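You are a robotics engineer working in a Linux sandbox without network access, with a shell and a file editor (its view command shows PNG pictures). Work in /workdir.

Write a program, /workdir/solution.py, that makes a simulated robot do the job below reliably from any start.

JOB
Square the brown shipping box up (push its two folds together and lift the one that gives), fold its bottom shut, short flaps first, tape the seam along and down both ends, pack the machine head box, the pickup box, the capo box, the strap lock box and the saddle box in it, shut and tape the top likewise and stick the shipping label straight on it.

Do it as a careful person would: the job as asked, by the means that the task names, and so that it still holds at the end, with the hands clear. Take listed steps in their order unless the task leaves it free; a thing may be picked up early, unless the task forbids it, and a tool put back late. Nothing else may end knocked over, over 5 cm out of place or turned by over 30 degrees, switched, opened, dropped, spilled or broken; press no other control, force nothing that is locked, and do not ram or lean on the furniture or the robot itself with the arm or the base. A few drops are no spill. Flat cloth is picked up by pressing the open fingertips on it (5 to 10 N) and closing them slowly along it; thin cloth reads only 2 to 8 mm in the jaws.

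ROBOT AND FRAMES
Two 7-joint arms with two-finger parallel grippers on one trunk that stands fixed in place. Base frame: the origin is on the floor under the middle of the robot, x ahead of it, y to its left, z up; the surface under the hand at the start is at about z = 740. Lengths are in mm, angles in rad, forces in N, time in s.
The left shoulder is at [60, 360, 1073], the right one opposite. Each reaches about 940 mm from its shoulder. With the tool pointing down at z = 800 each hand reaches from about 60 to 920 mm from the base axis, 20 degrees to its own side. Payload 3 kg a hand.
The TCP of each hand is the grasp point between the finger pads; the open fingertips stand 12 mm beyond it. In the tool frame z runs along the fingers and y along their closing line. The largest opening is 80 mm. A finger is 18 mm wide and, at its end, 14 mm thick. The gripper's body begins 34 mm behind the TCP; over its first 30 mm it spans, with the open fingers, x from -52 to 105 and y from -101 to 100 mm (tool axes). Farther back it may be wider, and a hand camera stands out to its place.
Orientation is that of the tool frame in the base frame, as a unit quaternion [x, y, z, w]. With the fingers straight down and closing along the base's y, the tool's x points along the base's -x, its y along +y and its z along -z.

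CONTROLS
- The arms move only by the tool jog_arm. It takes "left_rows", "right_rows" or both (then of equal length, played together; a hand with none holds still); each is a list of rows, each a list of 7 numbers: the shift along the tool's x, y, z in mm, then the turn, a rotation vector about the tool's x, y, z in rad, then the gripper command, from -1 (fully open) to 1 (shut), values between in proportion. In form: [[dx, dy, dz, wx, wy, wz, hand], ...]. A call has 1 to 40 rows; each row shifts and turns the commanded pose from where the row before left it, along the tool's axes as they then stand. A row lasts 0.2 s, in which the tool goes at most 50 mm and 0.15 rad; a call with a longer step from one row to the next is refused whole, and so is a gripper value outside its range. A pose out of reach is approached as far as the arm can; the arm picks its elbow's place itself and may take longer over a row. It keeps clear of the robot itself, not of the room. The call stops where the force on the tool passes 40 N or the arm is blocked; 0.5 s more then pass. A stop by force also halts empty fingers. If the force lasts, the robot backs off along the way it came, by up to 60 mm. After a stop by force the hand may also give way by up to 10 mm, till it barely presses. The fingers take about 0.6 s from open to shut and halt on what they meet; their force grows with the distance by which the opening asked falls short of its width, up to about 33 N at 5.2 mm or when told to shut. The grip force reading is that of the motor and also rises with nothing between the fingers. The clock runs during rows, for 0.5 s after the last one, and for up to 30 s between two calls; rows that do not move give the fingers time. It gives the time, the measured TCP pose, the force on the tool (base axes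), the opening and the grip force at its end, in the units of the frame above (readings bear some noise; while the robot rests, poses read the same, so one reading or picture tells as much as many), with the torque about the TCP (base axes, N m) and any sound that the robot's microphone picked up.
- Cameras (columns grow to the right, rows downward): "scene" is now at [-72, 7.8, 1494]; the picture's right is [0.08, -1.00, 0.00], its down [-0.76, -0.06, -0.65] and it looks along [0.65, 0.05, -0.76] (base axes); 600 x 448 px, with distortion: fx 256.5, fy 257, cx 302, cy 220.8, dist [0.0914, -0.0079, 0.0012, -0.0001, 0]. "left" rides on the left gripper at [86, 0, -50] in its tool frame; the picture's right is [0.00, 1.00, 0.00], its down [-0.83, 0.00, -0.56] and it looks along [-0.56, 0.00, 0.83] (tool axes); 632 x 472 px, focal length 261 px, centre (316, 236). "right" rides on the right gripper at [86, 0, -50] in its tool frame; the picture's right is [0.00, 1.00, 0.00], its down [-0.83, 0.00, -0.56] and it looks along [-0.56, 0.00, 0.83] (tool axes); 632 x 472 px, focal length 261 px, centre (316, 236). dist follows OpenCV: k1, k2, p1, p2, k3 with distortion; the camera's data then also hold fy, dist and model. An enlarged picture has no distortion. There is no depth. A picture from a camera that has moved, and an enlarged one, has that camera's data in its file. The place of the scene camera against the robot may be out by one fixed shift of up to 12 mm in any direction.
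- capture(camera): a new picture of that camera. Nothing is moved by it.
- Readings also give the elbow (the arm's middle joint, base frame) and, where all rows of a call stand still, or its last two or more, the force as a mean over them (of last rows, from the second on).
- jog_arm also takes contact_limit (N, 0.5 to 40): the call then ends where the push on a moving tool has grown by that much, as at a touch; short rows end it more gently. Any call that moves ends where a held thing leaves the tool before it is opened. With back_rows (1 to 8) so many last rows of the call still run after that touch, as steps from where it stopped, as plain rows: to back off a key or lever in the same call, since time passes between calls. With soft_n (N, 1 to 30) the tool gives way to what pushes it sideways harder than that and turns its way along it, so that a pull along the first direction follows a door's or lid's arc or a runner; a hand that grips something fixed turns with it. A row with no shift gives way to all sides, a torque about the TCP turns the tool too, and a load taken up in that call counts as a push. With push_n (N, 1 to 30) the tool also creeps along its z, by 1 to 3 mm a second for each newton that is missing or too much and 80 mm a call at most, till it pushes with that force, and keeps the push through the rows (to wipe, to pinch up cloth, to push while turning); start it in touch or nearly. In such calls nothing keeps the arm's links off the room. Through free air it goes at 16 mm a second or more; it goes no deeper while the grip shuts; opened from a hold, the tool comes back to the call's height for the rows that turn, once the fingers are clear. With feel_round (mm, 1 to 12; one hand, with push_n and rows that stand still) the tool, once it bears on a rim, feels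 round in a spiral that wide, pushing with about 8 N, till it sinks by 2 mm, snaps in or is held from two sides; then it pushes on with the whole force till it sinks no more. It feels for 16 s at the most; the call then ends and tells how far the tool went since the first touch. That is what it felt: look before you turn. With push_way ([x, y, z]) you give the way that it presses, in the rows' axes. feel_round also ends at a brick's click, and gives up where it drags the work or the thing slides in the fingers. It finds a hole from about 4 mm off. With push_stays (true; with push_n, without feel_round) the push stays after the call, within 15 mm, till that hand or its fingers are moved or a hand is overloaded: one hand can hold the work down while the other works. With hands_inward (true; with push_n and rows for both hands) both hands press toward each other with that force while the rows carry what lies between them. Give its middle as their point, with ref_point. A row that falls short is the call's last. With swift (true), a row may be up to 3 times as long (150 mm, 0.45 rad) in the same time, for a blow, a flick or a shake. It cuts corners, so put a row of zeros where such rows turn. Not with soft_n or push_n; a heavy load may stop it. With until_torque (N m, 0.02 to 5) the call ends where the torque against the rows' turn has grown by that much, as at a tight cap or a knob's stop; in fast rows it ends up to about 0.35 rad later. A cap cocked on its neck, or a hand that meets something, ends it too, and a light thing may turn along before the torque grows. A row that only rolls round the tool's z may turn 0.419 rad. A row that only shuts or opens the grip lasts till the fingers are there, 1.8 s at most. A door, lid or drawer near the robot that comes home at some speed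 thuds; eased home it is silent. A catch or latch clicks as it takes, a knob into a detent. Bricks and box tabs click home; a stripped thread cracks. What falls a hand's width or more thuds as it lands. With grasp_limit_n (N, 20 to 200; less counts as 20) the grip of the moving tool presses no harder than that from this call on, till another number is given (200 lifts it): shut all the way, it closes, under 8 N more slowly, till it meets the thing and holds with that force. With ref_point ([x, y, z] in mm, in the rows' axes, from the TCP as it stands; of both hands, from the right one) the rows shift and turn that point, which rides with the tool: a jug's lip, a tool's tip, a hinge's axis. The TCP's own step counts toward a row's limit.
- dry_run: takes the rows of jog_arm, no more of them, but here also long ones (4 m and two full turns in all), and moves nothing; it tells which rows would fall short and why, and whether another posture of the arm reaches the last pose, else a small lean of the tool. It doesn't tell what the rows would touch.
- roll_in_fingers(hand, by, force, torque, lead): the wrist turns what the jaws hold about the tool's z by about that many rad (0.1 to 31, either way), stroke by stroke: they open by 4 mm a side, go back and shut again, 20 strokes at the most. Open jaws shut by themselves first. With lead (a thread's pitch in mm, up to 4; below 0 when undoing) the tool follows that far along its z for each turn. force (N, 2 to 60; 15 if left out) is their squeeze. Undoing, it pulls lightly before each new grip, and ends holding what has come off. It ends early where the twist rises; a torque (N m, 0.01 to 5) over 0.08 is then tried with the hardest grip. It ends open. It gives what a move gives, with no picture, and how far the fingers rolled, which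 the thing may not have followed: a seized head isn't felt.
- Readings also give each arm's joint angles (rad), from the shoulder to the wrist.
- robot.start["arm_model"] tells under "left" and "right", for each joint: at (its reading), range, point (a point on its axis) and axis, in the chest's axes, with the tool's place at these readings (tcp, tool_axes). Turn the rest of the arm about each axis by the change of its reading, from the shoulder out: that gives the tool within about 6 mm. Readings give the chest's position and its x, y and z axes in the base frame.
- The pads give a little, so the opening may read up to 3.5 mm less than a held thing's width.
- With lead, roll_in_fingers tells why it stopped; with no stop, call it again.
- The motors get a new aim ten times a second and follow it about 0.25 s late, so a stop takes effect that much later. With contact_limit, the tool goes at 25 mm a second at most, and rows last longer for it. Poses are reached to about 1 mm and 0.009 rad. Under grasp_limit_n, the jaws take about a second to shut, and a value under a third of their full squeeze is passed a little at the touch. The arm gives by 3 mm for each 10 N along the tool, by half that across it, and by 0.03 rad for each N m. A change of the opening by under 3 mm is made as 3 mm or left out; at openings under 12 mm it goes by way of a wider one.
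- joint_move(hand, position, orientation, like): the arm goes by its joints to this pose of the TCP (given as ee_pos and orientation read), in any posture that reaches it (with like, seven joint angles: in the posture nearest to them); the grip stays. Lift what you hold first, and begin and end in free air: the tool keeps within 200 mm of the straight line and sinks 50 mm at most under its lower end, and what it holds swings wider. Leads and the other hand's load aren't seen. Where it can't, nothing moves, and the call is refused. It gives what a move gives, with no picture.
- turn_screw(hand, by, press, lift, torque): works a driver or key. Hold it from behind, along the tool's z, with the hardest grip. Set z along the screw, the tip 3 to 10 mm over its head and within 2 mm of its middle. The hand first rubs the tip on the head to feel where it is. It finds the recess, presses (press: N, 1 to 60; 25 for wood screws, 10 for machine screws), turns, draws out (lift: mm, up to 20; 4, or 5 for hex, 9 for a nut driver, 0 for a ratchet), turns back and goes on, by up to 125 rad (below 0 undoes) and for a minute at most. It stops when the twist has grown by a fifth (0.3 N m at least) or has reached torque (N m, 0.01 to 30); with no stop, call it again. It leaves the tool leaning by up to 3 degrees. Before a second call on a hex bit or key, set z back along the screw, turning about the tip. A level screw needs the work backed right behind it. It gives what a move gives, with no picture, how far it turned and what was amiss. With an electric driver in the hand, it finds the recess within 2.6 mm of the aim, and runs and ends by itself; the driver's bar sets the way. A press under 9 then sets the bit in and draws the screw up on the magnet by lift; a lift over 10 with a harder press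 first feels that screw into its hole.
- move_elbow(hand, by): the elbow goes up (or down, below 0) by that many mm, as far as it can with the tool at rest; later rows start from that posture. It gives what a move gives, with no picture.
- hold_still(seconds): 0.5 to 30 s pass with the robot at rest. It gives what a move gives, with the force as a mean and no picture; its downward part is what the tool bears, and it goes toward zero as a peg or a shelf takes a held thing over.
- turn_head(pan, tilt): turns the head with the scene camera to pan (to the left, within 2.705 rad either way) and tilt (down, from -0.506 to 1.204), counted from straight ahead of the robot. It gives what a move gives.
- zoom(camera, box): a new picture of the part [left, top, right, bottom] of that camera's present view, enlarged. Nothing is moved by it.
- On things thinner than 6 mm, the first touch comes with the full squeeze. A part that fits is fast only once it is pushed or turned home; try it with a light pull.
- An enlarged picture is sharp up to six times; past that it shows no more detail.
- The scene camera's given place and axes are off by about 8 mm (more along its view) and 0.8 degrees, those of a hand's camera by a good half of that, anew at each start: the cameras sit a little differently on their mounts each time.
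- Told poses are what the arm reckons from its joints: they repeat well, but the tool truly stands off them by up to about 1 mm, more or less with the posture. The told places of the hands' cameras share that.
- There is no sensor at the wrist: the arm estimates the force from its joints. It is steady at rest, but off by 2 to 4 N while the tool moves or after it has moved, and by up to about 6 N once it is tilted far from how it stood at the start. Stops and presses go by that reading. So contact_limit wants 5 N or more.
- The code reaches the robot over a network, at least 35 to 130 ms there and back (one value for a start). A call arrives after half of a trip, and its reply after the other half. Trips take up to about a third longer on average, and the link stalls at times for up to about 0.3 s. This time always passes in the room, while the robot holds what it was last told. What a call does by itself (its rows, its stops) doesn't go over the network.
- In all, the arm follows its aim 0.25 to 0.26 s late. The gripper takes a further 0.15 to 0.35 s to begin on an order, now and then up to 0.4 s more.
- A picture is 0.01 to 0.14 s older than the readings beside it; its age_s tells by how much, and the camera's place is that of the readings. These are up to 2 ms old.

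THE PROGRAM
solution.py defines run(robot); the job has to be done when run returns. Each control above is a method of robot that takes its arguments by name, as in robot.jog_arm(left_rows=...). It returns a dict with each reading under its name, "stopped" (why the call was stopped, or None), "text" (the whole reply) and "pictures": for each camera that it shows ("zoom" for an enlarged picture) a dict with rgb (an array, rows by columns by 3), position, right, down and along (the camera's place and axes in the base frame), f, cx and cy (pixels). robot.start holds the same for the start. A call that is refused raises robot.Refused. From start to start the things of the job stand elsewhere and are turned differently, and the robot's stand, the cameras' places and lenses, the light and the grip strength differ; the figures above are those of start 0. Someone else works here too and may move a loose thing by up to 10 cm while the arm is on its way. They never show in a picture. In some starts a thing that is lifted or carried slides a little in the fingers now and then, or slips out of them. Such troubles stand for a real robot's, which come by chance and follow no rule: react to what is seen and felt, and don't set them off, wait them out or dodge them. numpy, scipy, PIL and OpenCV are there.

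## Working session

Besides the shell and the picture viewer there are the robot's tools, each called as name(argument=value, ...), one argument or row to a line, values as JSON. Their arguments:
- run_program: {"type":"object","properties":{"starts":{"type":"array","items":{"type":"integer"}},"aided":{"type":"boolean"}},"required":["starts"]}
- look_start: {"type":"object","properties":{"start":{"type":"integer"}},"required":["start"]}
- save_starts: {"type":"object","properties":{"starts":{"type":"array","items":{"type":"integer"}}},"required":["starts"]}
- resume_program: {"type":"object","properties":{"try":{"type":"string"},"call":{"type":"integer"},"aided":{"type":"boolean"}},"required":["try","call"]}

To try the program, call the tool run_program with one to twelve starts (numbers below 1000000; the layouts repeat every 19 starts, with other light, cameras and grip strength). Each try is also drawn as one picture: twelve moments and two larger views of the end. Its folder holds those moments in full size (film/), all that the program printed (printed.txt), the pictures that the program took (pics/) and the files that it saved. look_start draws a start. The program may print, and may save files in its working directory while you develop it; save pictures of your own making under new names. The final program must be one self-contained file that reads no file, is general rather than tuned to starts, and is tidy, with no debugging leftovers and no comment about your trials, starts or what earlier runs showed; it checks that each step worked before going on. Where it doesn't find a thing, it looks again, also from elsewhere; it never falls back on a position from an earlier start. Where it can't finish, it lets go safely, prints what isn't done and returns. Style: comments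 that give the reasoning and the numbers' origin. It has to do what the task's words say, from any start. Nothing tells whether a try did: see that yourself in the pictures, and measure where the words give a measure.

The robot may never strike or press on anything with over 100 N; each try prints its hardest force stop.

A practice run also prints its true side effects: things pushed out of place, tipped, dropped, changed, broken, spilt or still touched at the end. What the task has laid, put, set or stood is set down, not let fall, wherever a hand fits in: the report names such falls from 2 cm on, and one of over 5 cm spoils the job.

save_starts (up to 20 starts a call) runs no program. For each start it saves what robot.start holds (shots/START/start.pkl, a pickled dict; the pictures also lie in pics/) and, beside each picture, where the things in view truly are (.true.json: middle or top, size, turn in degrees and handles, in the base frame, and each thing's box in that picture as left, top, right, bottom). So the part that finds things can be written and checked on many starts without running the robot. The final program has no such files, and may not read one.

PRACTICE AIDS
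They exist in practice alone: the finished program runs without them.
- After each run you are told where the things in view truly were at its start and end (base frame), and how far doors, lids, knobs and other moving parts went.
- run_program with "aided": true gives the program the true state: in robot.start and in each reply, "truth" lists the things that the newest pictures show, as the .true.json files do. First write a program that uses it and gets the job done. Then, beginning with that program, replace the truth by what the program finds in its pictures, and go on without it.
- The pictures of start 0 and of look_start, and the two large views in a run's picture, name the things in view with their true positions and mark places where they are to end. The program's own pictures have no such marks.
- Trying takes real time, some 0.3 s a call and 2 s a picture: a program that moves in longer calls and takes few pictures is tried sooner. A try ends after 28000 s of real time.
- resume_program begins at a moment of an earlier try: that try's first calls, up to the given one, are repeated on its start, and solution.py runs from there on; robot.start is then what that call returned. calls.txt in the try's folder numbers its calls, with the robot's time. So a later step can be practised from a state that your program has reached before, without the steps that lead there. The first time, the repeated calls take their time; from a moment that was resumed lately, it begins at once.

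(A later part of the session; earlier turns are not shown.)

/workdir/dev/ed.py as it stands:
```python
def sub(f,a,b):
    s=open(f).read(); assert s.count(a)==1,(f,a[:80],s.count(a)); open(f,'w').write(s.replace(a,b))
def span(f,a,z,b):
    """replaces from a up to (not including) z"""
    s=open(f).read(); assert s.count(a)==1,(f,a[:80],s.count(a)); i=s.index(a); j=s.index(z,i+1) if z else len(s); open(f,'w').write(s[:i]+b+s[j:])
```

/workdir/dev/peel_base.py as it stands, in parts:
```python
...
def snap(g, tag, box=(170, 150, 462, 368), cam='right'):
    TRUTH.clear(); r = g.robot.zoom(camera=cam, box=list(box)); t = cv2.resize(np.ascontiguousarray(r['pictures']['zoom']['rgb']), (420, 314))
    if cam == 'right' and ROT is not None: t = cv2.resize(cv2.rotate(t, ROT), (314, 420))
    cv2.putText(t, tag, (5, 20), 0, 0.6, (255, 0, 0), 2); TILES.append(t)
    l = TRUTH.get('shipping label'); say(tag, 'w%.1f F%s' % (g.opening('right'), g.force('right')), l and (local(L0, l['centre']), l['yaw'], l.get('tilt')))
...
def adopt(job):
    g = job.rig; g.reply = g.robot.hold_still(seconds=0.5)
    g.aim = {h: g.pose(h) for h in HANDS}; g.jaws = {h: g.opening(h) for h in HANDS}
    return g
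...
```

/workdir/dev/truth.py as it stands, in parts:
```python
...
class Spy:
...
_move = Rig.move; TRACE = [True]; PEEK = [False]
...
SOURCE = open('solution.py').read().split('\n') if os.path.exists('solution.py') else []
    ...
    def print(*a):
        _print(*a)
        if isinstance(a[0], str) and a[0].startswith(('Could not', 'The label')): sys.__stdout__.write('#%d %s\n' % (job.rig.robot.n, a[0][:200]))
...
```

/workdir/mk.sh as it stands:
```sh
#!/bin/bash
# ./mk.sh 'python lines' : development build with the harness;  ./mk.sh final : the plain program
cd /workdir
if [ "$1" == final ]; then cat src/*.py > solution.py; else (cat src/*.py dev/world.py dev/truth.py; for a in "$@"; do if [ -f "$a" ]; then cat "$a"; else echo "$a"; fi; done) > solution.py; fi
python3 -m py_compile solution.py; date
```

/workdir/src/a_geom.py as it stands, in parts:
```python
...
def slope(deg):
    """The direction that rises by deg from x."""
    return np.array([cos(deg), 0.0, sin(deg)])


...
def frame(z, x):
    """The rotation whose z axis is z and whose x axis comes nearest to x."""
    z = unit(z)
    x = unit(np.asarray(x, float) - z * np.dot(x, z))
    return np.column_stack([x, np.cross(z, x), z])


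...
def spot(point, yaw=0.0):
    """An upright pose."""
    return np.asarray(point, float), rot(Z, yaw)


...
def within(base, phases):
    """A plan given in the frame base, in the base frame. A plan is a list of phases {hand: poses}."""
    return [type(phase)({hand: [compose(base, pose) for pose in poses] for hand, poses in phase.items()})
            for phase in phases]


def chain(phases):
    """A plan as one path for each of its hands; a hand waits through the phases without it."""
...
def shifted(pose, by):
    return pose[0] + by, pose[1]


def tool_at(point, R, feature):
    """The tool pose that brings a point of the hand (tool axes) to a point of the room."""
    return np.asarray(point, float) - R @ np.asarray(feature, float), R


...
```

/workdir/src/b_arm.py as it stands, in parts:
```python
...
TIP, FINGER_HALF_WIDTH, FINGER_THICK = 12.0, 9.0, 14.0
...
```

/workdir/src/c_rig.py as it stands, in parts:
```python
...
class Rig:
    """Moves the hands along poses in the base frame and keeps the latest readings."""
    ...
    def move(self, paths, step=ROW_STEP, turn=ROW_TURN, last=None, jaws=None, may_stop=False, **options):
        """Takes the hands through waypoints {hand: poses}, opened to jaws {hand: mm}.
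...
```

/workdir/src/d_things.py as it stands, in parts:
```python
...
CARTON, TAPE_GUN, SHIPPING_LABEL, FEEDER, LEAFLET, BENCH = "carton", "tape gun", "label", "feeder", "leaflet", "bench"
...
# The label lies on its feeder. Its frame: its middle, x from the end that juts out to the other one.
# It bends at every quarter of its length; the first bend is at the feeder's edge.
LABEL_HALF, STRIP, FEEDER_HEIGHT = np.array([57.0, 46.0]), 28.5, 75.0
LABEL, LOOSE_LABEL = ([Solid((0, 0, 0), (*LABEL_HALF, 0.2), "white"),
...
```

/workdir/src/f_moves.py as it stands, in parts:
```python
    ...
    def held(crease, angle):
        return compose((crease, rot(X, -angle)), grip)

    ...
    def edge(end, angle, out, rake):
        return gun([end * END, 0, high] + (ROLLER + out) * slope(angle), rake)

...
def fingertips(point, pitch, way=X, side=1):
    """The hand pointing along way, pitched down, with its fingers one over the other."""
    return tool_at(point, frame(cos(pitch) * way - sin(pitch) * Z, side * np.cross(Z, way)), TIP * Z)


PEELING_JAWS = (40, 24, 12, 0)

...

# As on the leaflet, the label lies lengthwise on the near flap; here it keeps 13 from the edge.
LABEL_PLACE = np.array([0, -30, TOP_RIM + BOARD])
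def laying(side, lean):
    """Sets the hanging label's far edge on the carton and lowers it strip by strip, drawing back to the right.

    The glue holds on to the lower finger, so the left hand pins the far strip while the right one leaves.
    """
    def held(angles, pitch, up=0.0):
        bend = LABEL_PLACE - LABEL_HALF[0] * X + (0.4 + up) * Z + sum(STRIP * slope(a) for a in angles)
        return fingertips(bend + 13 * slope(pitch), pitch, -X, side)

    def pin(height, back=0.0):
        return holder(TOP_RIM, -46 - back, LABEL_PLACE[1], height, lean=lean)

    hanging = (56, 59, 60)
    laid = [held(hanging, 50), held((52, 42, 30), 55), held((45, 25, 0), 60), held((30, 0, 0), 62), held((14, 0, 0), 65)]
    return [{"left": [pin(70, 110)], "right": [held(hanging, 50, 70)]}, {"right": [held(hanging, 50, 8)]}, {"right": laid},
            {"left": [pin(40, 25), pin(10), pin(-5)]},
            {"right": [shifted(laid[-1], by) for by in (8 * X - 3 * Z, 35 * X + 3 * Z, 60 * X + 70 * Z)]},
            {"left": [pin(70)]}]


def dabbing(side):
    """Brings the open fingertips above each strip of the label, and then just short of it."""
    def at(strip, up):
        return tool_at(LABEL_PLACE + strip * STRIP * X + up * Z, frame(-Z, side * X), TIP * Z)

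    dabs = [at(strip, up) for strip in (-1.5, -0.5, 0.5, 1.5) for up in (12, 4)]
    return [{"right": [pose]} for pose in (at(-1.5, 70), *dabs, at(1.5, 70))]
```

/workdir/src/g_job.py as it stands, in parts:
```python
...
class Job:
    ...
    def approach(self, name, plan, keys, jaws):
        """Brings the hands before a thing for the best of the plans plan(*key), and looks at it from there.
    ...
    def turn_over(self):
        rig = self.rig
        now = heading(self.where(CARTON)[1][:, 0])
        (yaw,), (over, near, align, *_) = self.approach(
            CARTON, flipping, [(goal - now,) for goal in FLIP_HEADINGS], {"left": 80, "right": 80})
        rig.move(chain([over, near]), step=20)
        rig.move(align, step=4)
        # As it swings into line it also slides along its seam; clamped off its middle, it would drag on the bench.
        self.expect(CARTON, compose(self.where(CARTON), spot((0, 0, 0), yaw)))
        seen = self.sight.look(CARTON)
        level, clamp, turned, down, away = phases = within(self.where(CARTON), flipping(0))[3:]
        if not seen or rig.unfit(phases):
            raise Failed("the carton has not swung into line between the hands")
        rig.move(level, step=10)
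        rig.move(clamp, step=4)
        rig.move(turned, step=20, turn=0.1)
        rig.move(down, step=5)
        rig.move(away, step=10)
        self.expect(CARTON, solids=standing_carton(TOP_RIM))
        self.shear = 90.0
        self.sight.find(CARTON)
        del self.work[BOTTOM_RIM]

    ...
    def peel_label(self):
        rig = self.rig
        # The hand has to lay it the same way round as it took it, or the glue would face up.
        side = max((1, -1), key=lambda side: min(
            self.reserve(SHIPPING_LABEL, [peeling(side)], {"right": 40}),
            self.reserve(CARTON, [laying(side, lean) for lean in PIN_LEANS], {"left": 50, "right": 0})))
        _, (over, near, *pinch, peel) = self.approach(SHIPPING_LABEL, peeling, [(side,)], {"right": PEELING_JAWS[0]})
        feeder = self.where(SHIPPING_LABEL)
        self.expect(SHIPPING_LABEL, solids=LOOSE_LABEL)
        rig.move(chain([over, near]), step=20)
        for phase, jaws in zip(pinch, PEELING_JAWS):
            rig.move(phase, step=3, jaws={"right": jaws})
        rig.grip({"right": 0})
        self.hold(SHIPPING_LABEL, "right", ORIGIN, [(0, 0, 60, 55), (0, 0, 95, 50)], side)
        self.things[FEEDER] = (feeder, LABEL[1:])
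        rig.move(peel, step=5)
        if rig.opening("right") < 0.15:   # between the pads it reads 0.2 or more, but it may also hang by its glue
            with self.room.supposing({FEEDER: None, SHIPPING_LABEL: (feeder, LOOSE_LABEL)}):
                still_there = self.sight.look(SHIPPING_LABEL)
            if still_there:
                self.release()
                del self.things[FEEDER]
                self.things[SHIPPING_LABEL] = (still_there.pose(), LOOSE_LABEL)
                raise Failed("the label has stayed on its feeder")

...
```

resume_program(
  try="runs/105_start1003",
  call=563,
  aided=true,
)

```text
start 1003: the program ran to its end; ended at 950 s after 22 calls; force stops 0; side effects: post label is still touched; picture: runs/112_start1003/film.png
truly, at the start (base frame, mm): brown shipping box middle [466.0, 166.0, 742.0], turned -93.0 degrees; machine head box middle [476.0, 438.0, 759.0], turned -77.0 degrees; brown shipping box inside top [421.0, 168.0, 829.0], turned -93.0 degrees; pickup box middle [371.0, 366.0, 758.0], turned -82.0 degrees; capo box middle [643.0, 395.0, 754.0], turned 56.0 degrees; strap lock box middle [677.0, 274.0, 755.0], turned -104.0 degrees; saddle box middle [728.0, 151.0, 752.0], turned -87.0 degrees; shipping label middle [764.0, -323.0, 815.0], turned -73.0 degrees; brown shipping box back top flap middle [552.0, -11.0, 752.0], turned to 0.0 degrees (shut 90.0, open 0.0); brown shipping box back wall middle [458.0, -6.0, 752.0], turned to 178.0 degrees (shut 90.0, open 0.0); red tape gun middle [531.0, -198.0, 769.0], turned 11.0 degrees; brown shipping box back bottom flap middle [363.0, -2.0, 752.0], turned to 0.0 degrees (shut 90.0, open 0.0); brown shipping box front top flap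 middle [560.0, 161.0, 742.0], turned to 0.0 degrees (shut 90.0, open 0.0); brown shipping box left top flap middle [558.0, 190.0, 749.0], turned to 0.0 degrees (shut 90.0, open 0.0); brown shipping box left wall middle [467.0, 195.0, 749.0], turned to 2.0 degrees (shut 90.0, open 0.0); brown shipping box left bottom flap middle [377.0, 199.0, 749.0], turned to 0.0 degrees (shut 90.0, open 0.0)
truly, at the end (base frame, mm): brown shipping box middle [454.0, -12.0, 792.0], turned 135.0 degrees; shipping label middle [790.0, -314.0, 924.0], turned -73.0 degrees; label feeder middle [789.0, -315.0, 777.0], turned -73.0 degrees; bass pickup middle [830.0, -520.0, 753.0], turned -90.0 degrees; red tape gun middle [534.0, -195.0, 769.0], turned 9.0 degrees; rusty bass pickup middle [970.0, -520.0, 753.0], turned -90.0 degrees; bass pickup middle [610.0, -635.0, 753.0], turned -90.0 degrees; bass pickguard middle [840.0, -695.0, 749.0], turned -90.0 degrees; brown shipping box right top flap middle [465.0, 103.0, 839.0], turned to 90.0 degrees (shut 90.0, open 0.0)
truly, parts that move: brown shipping box back top flap turns from 90 (shut) to 0 (open) degrees: 0 at the start, 0 to 90.3 on the way, 90.3 at the end; brown shipping box back wall turns from 90 (shut) to 0 (open) degrees: 178 at the start, 178 to 178 on the way, 178 at the end; brown shipping box back bottom flap turns from 90 (shut) to 0 (open) degrees: 0 at the start, 0 to 0 on the way, 0 at the end; brown shipping box front top flap turns from 90 (shut) to 0 (open) degrees: 0 at the start, 0 to 90.2 on the way, 90.2 at the end; brown shipping box left top flap turns from 90 (shut) to 0 (open) degrees: 0 at the start, 0 to 0 on the way, 0 at the end; brown shipping box left wall turns from 90 (shut) to 0 (open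) degrees: 2 at the start, 2 to 2 on the way, 2 at the end; brown shipping box left bottom flap turns from 90 (shut) to 0 (open) degrees: 0 at the start, 0 to 0 on the way, 0 at the end; brown shipping box right top flap turns from 90 (shut) to 0 (open) degrees: 90 at the start, 90 to 90 on the way, 90 at the end
near w72.2 F[-0.1  0.1  2. ] (array([ 0.1, -0. ,  0. ]), -73.0, 0)
jaws 72 w72.2 F[-0.6  0.1 -0.6] (array([ 3.3,  0.1, 11. ]), -73.0, 0)
jaws 60 w60.1 F[ 1.3 -0.1  1.3] (array([ 3.3,  0.1, 11. ]), -73.0, 0)
jaws 48 w48.1 F[0.7 1.  0.9] (array([ 3.3,  0.1, 11. ]), -73.0, 0)
jaws 36 w36.1 F[1.2 1.2 2.2] (array([ 3.3,  0.1, 12. ]), -73.0, 0)
jaws 24 w24.1 F[0.6 0.2 1.5] (array([ 3.3,  0.1, 11. ]), -73.0, 0)
jaws 12 w12.1 F[0.6 0.8 1.5] (array([ 3.3,  0.1, 11. ]), -73.0, 0)
jaws 0 w0.4 F[3.5 1.7 6.1] (array([-10.1,   0.9,  32. ]), -73.0, 59)
up 0.4
```

View /workdir/runs/112_start1003/sheet.png

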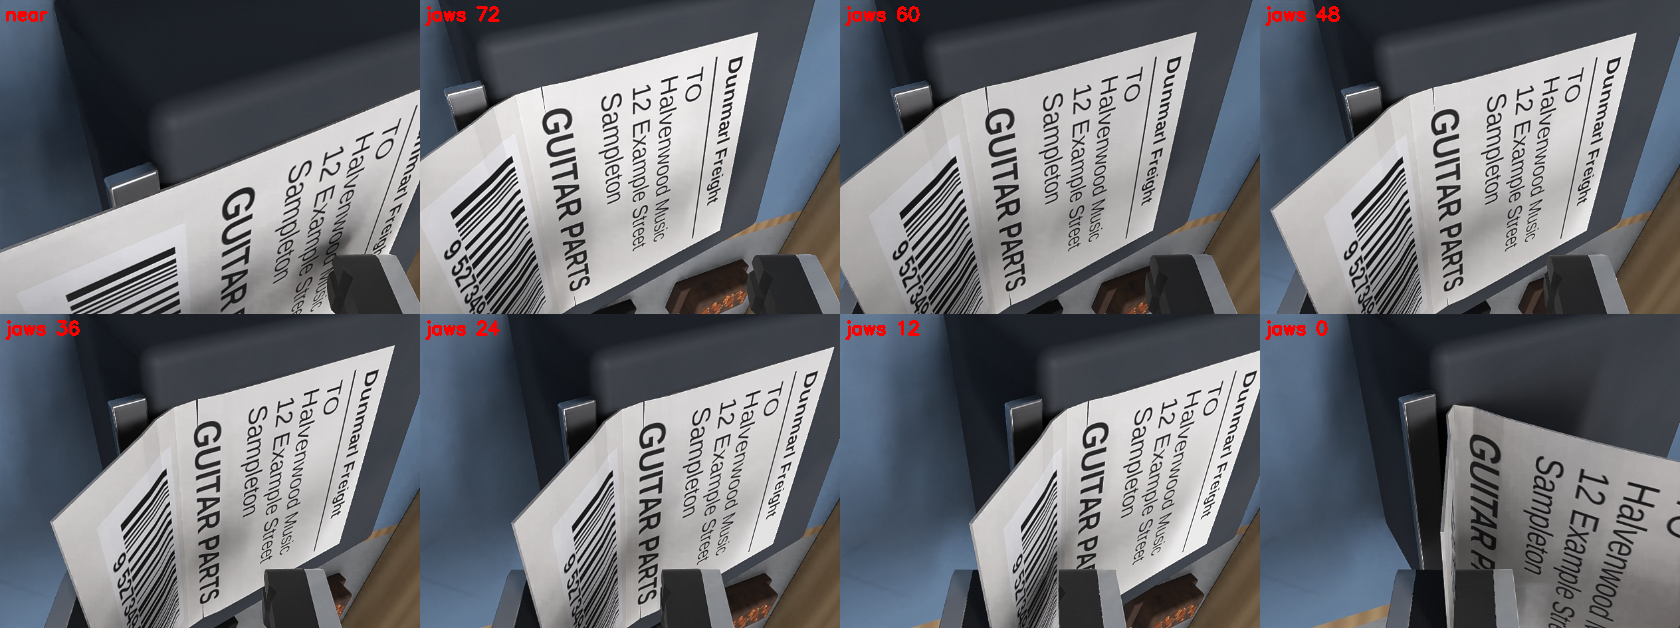

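```bash
cd /workdir && cp -r src old/src_112 && PYTHONPATH=dev python3 - <<'EOF'
from ed import *
span('src/f_moves.py', 'PEELING_JAWS = (40', '# As on the leaflet', '''PEELING_JAWS = (72, 60, 48, 36, 24, 12, 0)
PINCH = 19.0   # how much of the label is between the fingers


def peeling(side):
    """Bends the label's free strip up on the lower finger, pinches it and peels it up and forward off the feeder.

    At 60 degrees the hand's body clears the bench. A push along the label would shear it off its backing and
    shove it away. So the finger rises from below, and the strip's end slides a little down its face as it
    follows its arc. The jaws then shut in stages, with that finger staying where it is.
    """
    def under(angle, depth, jaws):
        end = (STRIP - LABEL_HALF[0]) * X - STRIP * slope(-angle)
        return fingertips(end + depth * slope(-60) + jaws / 2 * slope(30), 60, side=side)

    wide, *narrower, shut = PEELING_JAWS
    low, pinched = shifted(under(0, PINCH + 7, wide), -9 * Z), shifted(under(60, PINCH, shut), 1.5 * Z)
    phases = ([shifted(low, -110 * slope(-60))], [shifted(low, -45 * slope(-60)), low],
              [under(angle, PINCH + more, wide) for angle, more in ((15, 4.5), (33, 3), (50, 1))],
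              *([under(50, PINCH + 1, jaws)] for jaws in narrower), [pinched],
              [shifted(pinched, x * X + z * Z) for x, z in ((13, 18), (40, 65), (40, 125))])
    return [{"right": poses} for poses in phases]


''')
sub('src/f_moves.py', 'fingertips(bend + 13 * slope(pitch), pitch, -X, side)', 'fingertips(bend + (STRIP - PINCH) * slope(pitch), pitch, -X, side)')
sub('src/f_moves.py', '''    hanging = (56, 59, 60)
    laid = [held(hanging, 50), held((52, 42, 30), 55), held((45, 25, 0), 60), held((30, 0, 0), 62), held((14, 0, 0), 65)]''',
'''    hanging = (57, 59)
    laid = [held(hanging, 50), held((42, 32), 55), held((30, 0), 60), held((12, 0), 62), held((0, 0), 65, -1)]''')
sub('src/f_moves.py', '''    """Brings the open fingertips above each strip of the label, and then just short of it."""
    def at(strip, up):
        return tool_at(LABEL_PLACE + strip * STRIP * X + up * Z, frame(-Z, side * X), TIP * Z)

    dabs = [at(strip, up) for strip in (-1.5, -0.5, 0.5, 1.5) for up in (12, 4)]
    return [{"right": [pose]} for pose in (at(-1.5, 70), *dabs, at(1.5, 70))]''',
'''    """Brings the open fingertips above each quarter of the label, and then just short of it."""
    def at(quarter, up):
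        return tool_at(LABEL_PLACE + quarter * LABEL_HALF[0] / 2 * X + up * Z, frame(-Z, side * X), TIP * Z)

    dabs = [at(quarter, up) for quarter in (-1.5, -0.5, 0.5, 1.5) for up in (12, 4)]
    return [{"right": [pose]} for pose in (at(-1.5, 70), *dabs, at(1.5, 70))]''')
sub('src/d_things.py', "# It bends at every quarter of its length; the first bend is at the feeder's edge.", "# It bends at every third of its length, and juts out by a quarter.")
sub('src/d_things.py', 'np.array([57.0, 46.0]), 28.5, 75.0', 'np.array([57.0, 46.0]), 38.0, 75.0')
sub('src/g_job.py', '[peeling(side)], {"right": 40})', '[peeling(side)], {"right": PEELING_JAWS[0]})')
sub('src/g_job.py', '''        rig.move(chain([over, near]), step=20)
        for phase, jaws in zip(pinch''', '''        rig.move(chain([over, near]), step=20, last=8)
        for phase, jaws in zip(pinch''')
EOF
grep -n STRIP src/*.py | cut -c1-120
cat > dev/peel_new.py <<'EOF'
DX = 0
_tm = Rig.move
def watched(g, paths, *a, **k):
    try: return _move(g, paths, *a, **k)
    finally:
        fr = sys._getframe(1)
        if fr.f_code.co_name in ('peel_label', 'lay_label') and k.get('jaws', {}).get('right') not in (60, 48, 36, 24) and 'over' not in SOURCE[fr.f_lineno - 1]:
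            snap(g, SOURCE[fr.f_lineno - 1].strip()[9:14] + str(k.get('jaws', {}).get('right', '')))
Rig.move = watched
_peeling = peeling
def peeling(side): return within(spot((DX, 0, 0)), _peeling(side))
def before(job, i):
    global L0
    if i == 16:
        g = adopt(job); L0 = spot((763.9, -323.0, 815), 16.8)
        g.move({'right': [shifted(g.aim['right'], L0[1] @ (-30 * X + 10 * Z)), shifted(g.aim['right'], L0[1] @ (-30 * X + 110 * Z))]}, step=20)
EOF
./mk.sh 'FROM=((106,1003),16)' dev/peel_base.py dev/peel_new.py
```

```text
src/d_things.py:54:LABEL_HALF, STRIP, FEEDER_HEIGHT = np.array([57.0, 46.0]), 38.0, 75.0
src/f_moves.py:326:        end = (STRIP - LABEL_HALF[0]) * X - STRIP * slope(-angle)
src/f_moves.py:348:        bend = LABEL_PLACE - LABEL_HALF[0] * X + (0.4 + up) * Z + sum(STRIP * slope(a) for a in angle
src/f_moves.py:349:        return fingertips(bend + (STRIP - PINCH) * slope(pitch), pitch, -X, side)
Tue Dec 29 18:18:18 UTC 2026
```

resume_program(
  try="runs/105_start1003",
  call=563,
  aided=true,
)

```text
start 1003: the program ran to its end; ended at 1051 s after 94 calls; force stops 0; side effects: none; picture: runs/113_start1003/film.png
truly, at the start (base frame, mm): brown shipping box middle [466.0, 166.0, 742.0], turned -93.0 degrees; machine head box middle [476.0, 438.0, 759.0], turned -77.0 degrees; brown shipping box inside top [421.0, 168.0, 829.0], turned -93.0 degrees; pickup box middle [371.0, 366.0, 758.0], turned -82.0 degrees; capo box middle [643.0, 395.0, 754.0], turned 56.0 degrees; strap lock box middle [677.0, 274.0, 755.0], turned -104.0 degrees; saddle box middle [728.0, 151.0, 752.0], turned -87.0 degrees; shipping label middle [764.0, -323.0, 815.0], turned -73.0 degrees; brown shipping box back top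 flap middle [552.0, -11.0, 752.0], turned to 0.0 degrees (shut 90.0, open 0.0); brown shipping box back wall middle [458.0, -6.0, 752.0], turned to 178.0 degrees (shut 90.0, open 0.0); red tape gun middle [531.0, -198.0, 769.0], turned 11.0 degrees; brown shipping box back bottom flap middle [363.0, -2.0, 752.0], turned to 0.0 degrees (shut 90.0, open 0.0); brown shipping box front top flap middle [560.0, 161.0, 742.0], turned to 0.0 degrees (shut 90.0, open 0.0); brown shipping box left top flap middle [558.0, 190.0, 749.0], turned to 0.0 degrees (shut 90.0, open 0.0); brown shipping box left wall middle [467.0, 195.0, 749.0], turned to 2.0 degrees (shut 90.0, open 0.0); brown shipping box left bottom flap middle [377.0, 199.0, 749.0], turned to 0.0 degrees (shut 90.0, open 0.0)
truly, at the end (base frame, mm): brown shipping box middle [454.0, -13.0, 792.0], turned 134.0 degrees; shipping label middle [497.0, 30.0, 845.0], turned 45.0 degrees; brown shipping box right top flap middle [465.0, 102.0, 839.0], turned to 89.9 degrees (shut 90.0, open 0.0)
truly, parts that move: brown shipping box back top flap turns from 90 (shut) to 0 (open) degrees: 0 at the start, 0 to 90.3 on the way, 90.2 at the end; brown shipping box back wall turns from 90 (shut) to 0 (open) degrees: 178 at the start, 90.4 to 178 on the way, 90.4 at the end; brown shipping box back bottom flap turns from 90 (shut) to 0 (open) degrees: 0 at the start, 0 to 0 on the way, 0 at the end; brown shipping box front top flap turns from 90 (shut) to 0 (open) degrees: 0 at the start, 0 to 90.2 on the way, 90.2 at the end; brown shipping box left top flap turns from 90 (shut) to 0 (open) degrees: 0 at the start, 0 to 90 on the way, 89.9 at the end; brown shipping box left wall turns from 90 (shut) to 0 (open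) degrees: 2 at the start, 2 to 89.6 on the way, 89.6 at the end; brown shipping box left bottom flap turns from 90 (shut) to 0 (open) degrees: 0 at the start, 0 to 0 on the way, 0 at the end; brown shipping box right top flap turns from 90 (shut) to 0 (open) degrees: 90 at the start, 89.9 to 90 on the way, 89.9 at the end
phase72 w72.2 F[-1.4 -0.9 -0.3] (array([ 5.5,  0.4, 14. ]), -73.0, 0)
phase12 w12.1 F[0.8 0.1 1.4] (array([ 5.5,  0.4, 14. ]), -73.0, 0)
phase0 w0.4 F[3.2 0.3 0.4] (array([ 8.6,  0.5, 17. ]), -73.0, 1)
peel, w0.4 F[ 0.  -0.7 -1.5] (array([ 24.4,   1. , 108. ]), -73.0, 67)
laid, w0.4 F[-0.7  0.8  1.4] (array([-158.8,  425. ,   48. ]), 44.0, 2)
pin,  w0.4 F[0.3 0.5 0.2] (array([-159.1,  424.1,   48. ]), 44.0, 3)
leave w20.4 F[-0.3  0.5 -0.8] (array([-153.8,  414.1,   30. ]), 45.0, 0)
away, w20.4 F[0.1 1.8 0. ] (array([-153.8,  414.1,   30. ]), 45.0, 0)
```

View /workdir/runs/113_start1003/sheet.png

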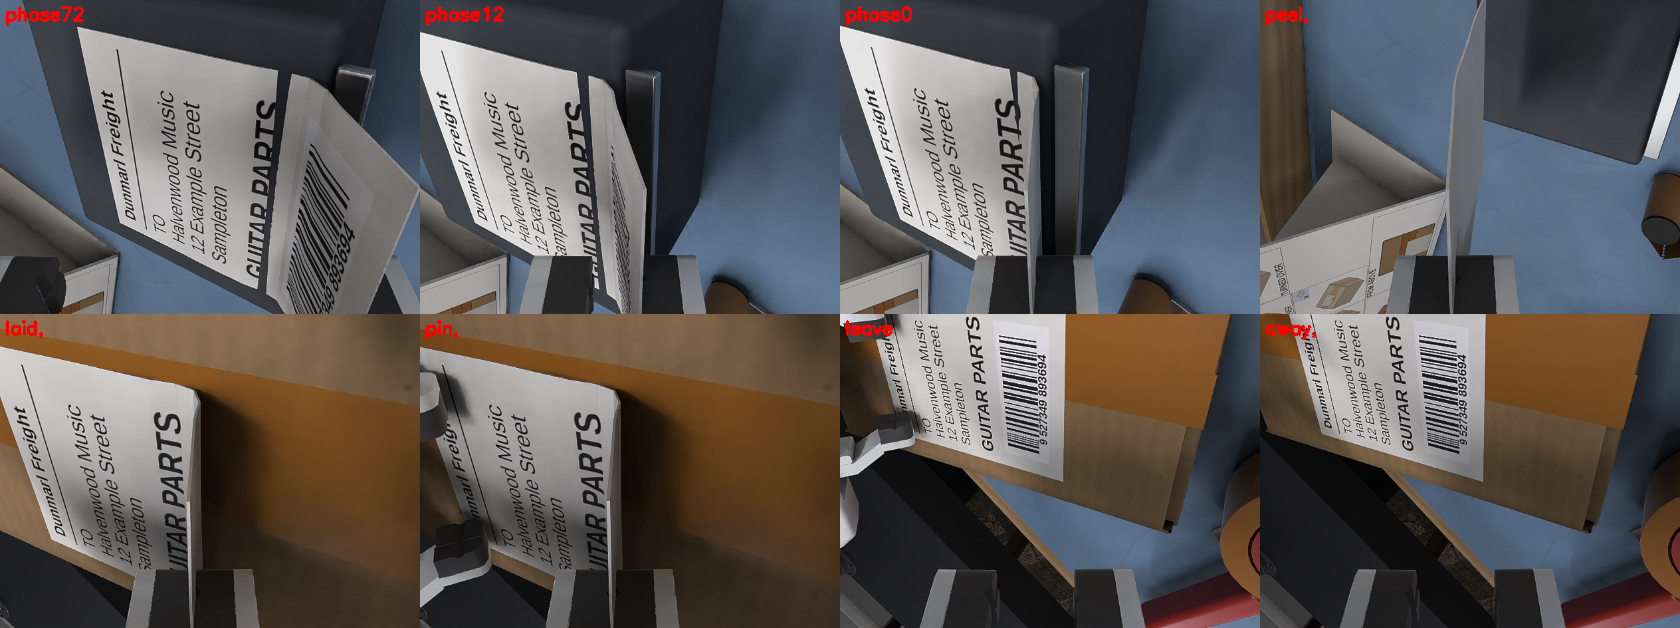

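```bash
cd /workdir && ./mk.sh 'FROM=((106,1003),16)' dev/peel_base.py dev/peel_new.py 'DX=4' 'UNTIL=16'
```

```text
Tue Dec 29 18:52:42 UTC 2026
```

resume_program(
  try="runs/105_start1003",
  call=563,
  aided=true,
)

```text
start 1003: the program ran to its end; ended at 995 s after 45 calls; force stops 0; side effects: none; picture: runs/114_start1003/film.png
truly, at the start (base frame, mm): brown shipping box middle [466.0, 166.0, 742.0], turned -93.0 degrees; machine head box middle [476.0, 438.0, 759.0], turned -77.0 degrees; brown shipping box inside top [421.0, 168.0, 829.0], turned -93.0 degrees; pickup box middle [371.0, 366.0, 758.0], turned -82.0 degrees; capo box middle [643.0, 395.0, 754.0], turned 56.0 degrees; strap lock box middle [677.0, 274.0, 755.0], turned -104.0 degrees; saddle box middle [728.0, 151.0, 752.0], turned -87.0 degrees; shipping label middle [764.0, -323.0, 815.0], turned -73.0 degrees; brown shipping box back top flap middle [552.0, -11.0, 752.0], turned to 0.0 degrees (shut 90.0, open 0.0); brown shipping box back wall middle [458.0, -6.0, 752.0], turned to 178.0 degrees (shut 90.0, open 0.0); red tape gun middle [531.0, -198.0, 769.0], turned 11.0 degrees; brown shipping box back bottom flap middle [363.0, -2.0, 752.0], turned to 0.0 degrees (shut 90.0, open 0.0); brown shipping box front top flap middle [560.0, 161.0, 742.0], turned to 0.0 degrees (shut 90.0, open 0.0); brown shipping box left top flap middle [558.0, 190.0, 749.0], turned to 0.0 degrees (shut 90.0, open 0.0); brown shipping box left wall middle [467.0, 195.0, 749.0], turned to 2.0 degrees (shut 90.0, open 0.0); brown shipping box left bottom flap middle [377.0, 199.0, 749.0], turned to 0.0 degrees (shut 90.0, open 0.0)
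truly, at the end (base frame, mm): brown shipping box middle [454.0, -12.0, 792.0], turned 135.0 degrees; shipping label middle [498.0, 30.0, 845.0], turned 44.0 degrees; brown shipping box right top flap middle [465.0, 103.0, 839.0], turned to 89.9 degrees (shut 90.0, open 0.0); brown shipping box front top flap middle [485.0, 19.0, 843.0], turned to 90.2 degrees (shut 90.0, open 0.0); brown shipping box left top flap middle [567.0, -2.0, 839.0], turned to 89.9 degrees (shut 90.0, open 0.0); brown shipping box back top flap middle [547.0, 82.0, 843.0], turned to 90.2 degrees (shut 90.0, open 0.0); brown shipping box left wall middle [598.0, -33.0, 792.0], turned to 89.6 degrees (shut 90.0, open 0.0); brown shipping box right wall middle [434.0, 134.0, 792.0], turned to 89.6 degrees (shut 90.0, open 0.0); brown shipping box back wall middle [578.0, 112.0, 792.0], turned to 90.4 degrees (shut 90.0, open 0.0); red tape gun middle [534.0, -195.0, 769.0], turned 9.0 degrees; label feeder middle [788.0, -315.0, 777.0], turned -73.0 degrees; shipping box leaflet middle [940.0, 143.0, 873.0], turned -89.0 degrees
truly, parts that move: brown shipping box back top flap turns from 90 (shut) to 0 (open) degrees: 0 at the start, 0 to 90.3 on the way, 90.2 at the end; brown shipping box back wall turns from 90 (shut) to 0 (open) degrees: 178 at the start, 90.4 to 178 on the way, 90.4 at the end; brown shipping box back bottom flap turns from 90 (shut) to 0 (open) degrees: 0 at the start, 0 to 0 on the way, 0 at the end; brown shipping box front top flap turns from 90 (shut) to 0 (open) degrees: 0 at the start, 0 to 90.2 on the way, 90.2 at the end; brown shipping box left top flap turns from 90 (shut) to 0 (open) degrees: 0 at the start, 0 to 90 on the way, 89.9 at the end; brown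 shipping box left wall turns from 90 (shut) to 0 (open) degrees: 2 at the start, 2 to 89.6 on the way, 89.6 at the end; brown shipping box left bottom flap turns from 90 (shut) to 0 (open) degrees: 0 at the start, 0 to 0 on the way, 0 at the end; brown shipping box right top flap turns from 90 (shut) to 0 (open) degrees: 90 at the start, 89.9 to 90 on the way, 89.9 at the end
phase72 w72.2 F[-0.5 -0.2 -1.1] (array([ 7.7,  0.8, 16. ]), -73.0, 0)
phase12 w12.1 F[0.7 0.5 0.6] (array([ 7.7,  0.8, 16. ]), -73.0, 0)
phase0 w0.4 F[-2.5 -1.4 -0.2] (array([ 9.6,  0.2, 18. ]), -73.0, 5)
peel, w0.4 F[ 0.6 -1.  -1.1] (array([ 27.3,   0.1, 111. ]), -73.0, 67)
laid, w0.4 F[-1.3  1.3  0.2] (array([-157.9,  424.8,   49. ]), 44.0, 6)
pin,  w0.4 F[-1.   1.2  0.4] (array([-157.9,  424.8,   49. ]), 44.0, 6)
leave w20.4 F[ 0.   0.9 -0.6] (array([-152.5,  414.8,   30. ]), 44.0, 1)
away, w20.4 F[-0.1  1.1 -1.6] (array([-152.5,  414.8,   30. ]), 44.0, 0)
```

```bash
cd /workdir && ./mk.sh 'FROM=((106,1003),16)' dev/peel_base.py dev/peel_new.py 'DX=-4' 'UNTIL=16'
```

```text
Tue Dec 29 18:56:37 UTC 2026
```

resume_program(
  try="runs/105_start1003",
  call=563,
  aided=true,
)

```text
start 1003: the program ran to its end; ended at 994 s after 44 calls; force stops 0; side effects: none; picture: runs/115_start1003/film.png
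truly, at the start (base frame, mm): brown shipping box middle [466.0, 166.0, 742.0], turned -93.0 degrees; machine head box middle [476.0, 438.0, 759.0], turned -77.0 degrees; brown shipping box inside top [421.0, 168.0, 829.0], turned -93.0 degrees; pickup box middle [371.0, 366.0, 758.0], turned -82.0 degrees; capo box middle [643.0, 395.0, 754.0], turned 56.0 degrees; strap lock box middle [677.0, 274.0, 755.0], turned -104.0 degrees; saddle box middle [728.0, 151.0, 752.0], turned -87.0 degrees; shipping label middle [764.0, -323.0, 815.0], turned -73.0 degrees; brown shipping box back top flap middle [552.0, -11.0, 752.0], turned to 0.0 degrees (shut 90.0, open 0.0); brown shipping box back wall middle [458.0, -6.0, 752.0], turned to 178.0 degrees (shut 90.0, open 0.0); red tape gun middle [531.0, -198.0, 769.0], turned 11.0 degrees; brown shipping box back bottom flap middle [363.0, -2.0, 752.0], turned to 0.0 degrees (shut 90.0, open 0.0); brown shipping box front top flap middle [560.0, 161.0, 742.0], turned to 0.0 degrees (shut 90.0, open 0.0); brown shipping box left top flap middle [558.0, 190.0, 749.0], turned to 0.0 degrees (shut 90.0, open 0.0); brown shipping box left wall middle [467.0, 195.0, 749.0], turned to 2.0 degrees (shut 90.0, open 0.0); brown shipping box left bottom flap middle [377.0, 199.0, 749.0], turned to 0.0 degrees (shut 90.0, open 0.0)
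truly, at the end (base frame, mm): brown shipping box middle [454.0, -12.0, 792.0], turned 135.0 degrees; shipping label middle [497.0, 31.0, 846.0], turned 44.0 degrees; brown shipping box right top flap middle [465.0, 102.0, 839.0], turned to 89.9 degrees (shut 90.0, open 0.0); brown shipping box front top flap middle [485.0, 19.0, 843.0], turned to 90.2 degrees (shut 90.0, open 0.0); brown shipping box left top flap middle [567.0, -2.0, 839.0], turned to 89.9 degrees (shut 90.0, open 0.0); brown shipping box back top flap middle [547.0, 82.0, 843.0], turned to 90.2 degrees (shut 90.0, open 0.0); brown shipping box left wall middle [598.0, -33.0, 792.0], turned to 89.6 degrees (shut 90.0, open 0.0); brown shipping box right wall middle [434.0, 134.0, 792.0], turned to 89.6 degrees (shut 90.0, open 0.0); brown shipping box back wall middle [578.0, 112.0, 792.0], turned to 90.4 degrees (shut 90.0, open 0.0); red tape gun middle [534.0, -195.0, 769.0], turned 9.0 degrees; label feeder middle [789.0, -315.0, 777.0], turned -73.0 degrees; shipping box leaflet middle [940.0, 143.0, 873.0], turned -89.0 degrees
truly, parts that move: brown shipping box back top flap turns from 90 (shut) to 0 (open) degrees: 0 at the start, 0 to 90.3 on the way, 90.2 at the end; brown shipping box back wall turns from 90 (shut) to 0 (open) degrees: 178 at the start, 90.4 to 178 on the way, 90.4 at the end; brown shipping box back bottom flap turns from 90 (shut) to 0 (open) degrees: 0 at the start, 0 to 0 on the way, 0 at the end; brown shipping box front top flap turns from 90 (shut) to 0 (open) degrees: 0 at the start, 0 to 90.2 on the way, 90.2 at the end; brown shipping box left top flap turns from 90 (shut) to 0 (open) degrees: 0 at the start, 0 to 90 on the way, 89.9 at the end; brown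 shipping box left wall turns from 90 (shut) to 0 (open) degrees: 2 at the start, 2 to 89.6 on the way, 89.6 at the end; brown shipping box left bottom flap turns from 90 (shut) to 0 (open) degrees: 0 at the start, 0 to 0 on the way, 0 at the end; brown shipping box right top flap turns from 90 (shut) to 0 (open) degrees: 90 at the start, 89.9 to 90 on the way, 89.9 at the end
phase72 w72.2 F[0.2 0.1 0.1] (array([ 4.5,  0.7, 13. ]), -73.0, 0)
phase12 w12.1 F[ 0.8 -0.4  1. ] (array([ 5.5,  0.4, 13. ]), -73.0, 0)
phase0 w0.3 F[ 0.5 -0.9  2.2] (array([ 4.5,  0.7, 17. ]), -73.0, 0)
peel, w0.3 F[-0.5  0.1 -0.9] (array([ 21.3,   0.9, 107. ]), -73.0, 67)
laid, w0.3 F[0.9 0.4 0.8] (array([-158.5,  426. ,   47. ]), 44.0, 0)
pin,  w0.3 F[0.5 1.2 1.2] (array([-158.8,  425. ,   47. ]), 44.0, 0)
leave w20.3 F[-0.4  0.4 -0.7] (array([-153.2,  416. ,   31. ]), 44.0, 0)
away, w20.3 F[-0.3  0.8  0.7] (array([-153.2,  416. ,   31. ]), 44.0, 0)
```

```bash
cd /workdir && PYTHONPATH=dev python3 - <<'EOF'
from ed import *
sub('src/f_moves.py', 'phases = ([shifted(low, -110 * slope(-60))], [shifted(low, -45 * slope(-60)), low],', 'phases = ([shifted(low, -110 * slope(-60))], [shifted(low, -50 * slope(-60))], [low],')
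sub('src/g_job.py', '_, (over, near, *pinch, peel) = self.approach(SHIPPING_LABEL', '_, (over, near, down, *pinch, peel) = self.approach(SHIPPING_LABEL')
sub('src/g_job.py', '''        rig.move(chain([over, near]), step=20, last=8)
        for phase''', '''        rig.move(chain([over, near]), step=20)
        rig.move(down, contact_limit=12)
        for phase''')
EOF
for s in 1000 1002 1005; do echo "== $s"; cat runs/105_start$s/printed.txt | cut -c1-120; grep -n hold_still runs/105_start$s/calls.txt | head -5; done; python3 - <<'EOF'
for s in (1000,1002,1005):
    c=[l.split() for l in open(f'/workdir/runs/105_start{s}/calls.txt')]
    for k,x in enumerate(c):
        if x[3]=='hold_still' and 150<k<330:
            print(s, ' '.join(f"{y[0]}:{float(y[1]):.0f}{y[3][:5] if y[3]!='jog_arm' else 'J'}" for y in c[k-34:k+1]))
EOF
```

```text
== 1000
Could not tape its bottom: no posture of the arms serves for the move.
Could not pack the machine head box: stopped (left hand): the held thing left the tool; the commanded pose is now the me
263:263 479.2 s hold_still
461:461 825.5 s hold_still
== 1002
Could not tape its bottom: no posture of the arms serves for the move.
Could not press the label down: the label is not to be seen on the carton.
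Could not press the label down: the label is not to be seen on the carton.
Could not press the label down: the label is not to be seen on the carton.
Could not press the label down: the label is not to be seen on the carton.
Not done: press the label down.
182:182 274.8 s hold_still
708:708 1087.8 s hold_still
758:758 1135.1 s hold_still
805:805 1180.3 s hold_still
851:851 1223.5 s hold_still
== 1005
Could not tape its bottom: no posture of the arms serves for the move.
232:232 399.5 s hold_still
1000 229:398J 230:401J 231:402J 232:404J 233:410J 234:412J 235:412J 236:414J 237:415J 238:416J 239:418J 240:419J 241:422joint 242:423joint 243:425joint 244:426joint 245:429J 246:436J 247:443J 248:445J 249:446J 250:453J 251:455J 252:456J 253:458joint 254:461joint 255:466joint 256:467joint 257:468joint 258:470joint 259:472joint 260:473joint 261:476joint 262:477joint 263:479hold_
1002 148:226J 149:227J 150:229J 151:230J 152:230zoom 153:230zoom 154:230zoom 155:238zoom 156:238zoom 157:238zoom 158:238zoom 159:239zoom 160:239zoom 161:239zoom 162:239zoom 163:242joint 164:243joint 165:246joint 166:247joint 167:249joint 168:250joint 169:252J 170:252zoom 171:252zoom 172:252zoom 173:254J 174:256J 175:258J 176:259J 177:266joint 178:267move_ 179:268joint 180:270joint 181:271move_ 182:275hold_
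1005 198:342joint 199:343joint 200:345J 201:345zoom 202:345zoom 203:345zoom 204:347J 205:349J 206:351J 207:353J 208:356joint 209:358joint 210:360joint 211:363joint 212:364joint 213:366joint 214:368joint 215:369move_ 216:369zoom 217:369zoom 218:370zoom 219:370zoom 220:370zoom 221:374J 222:377J 223:378J 224:380J 225:387J 226:388J 227:389J 228:390J 229:391J 230:393J 231:394J 232:400hold_
```

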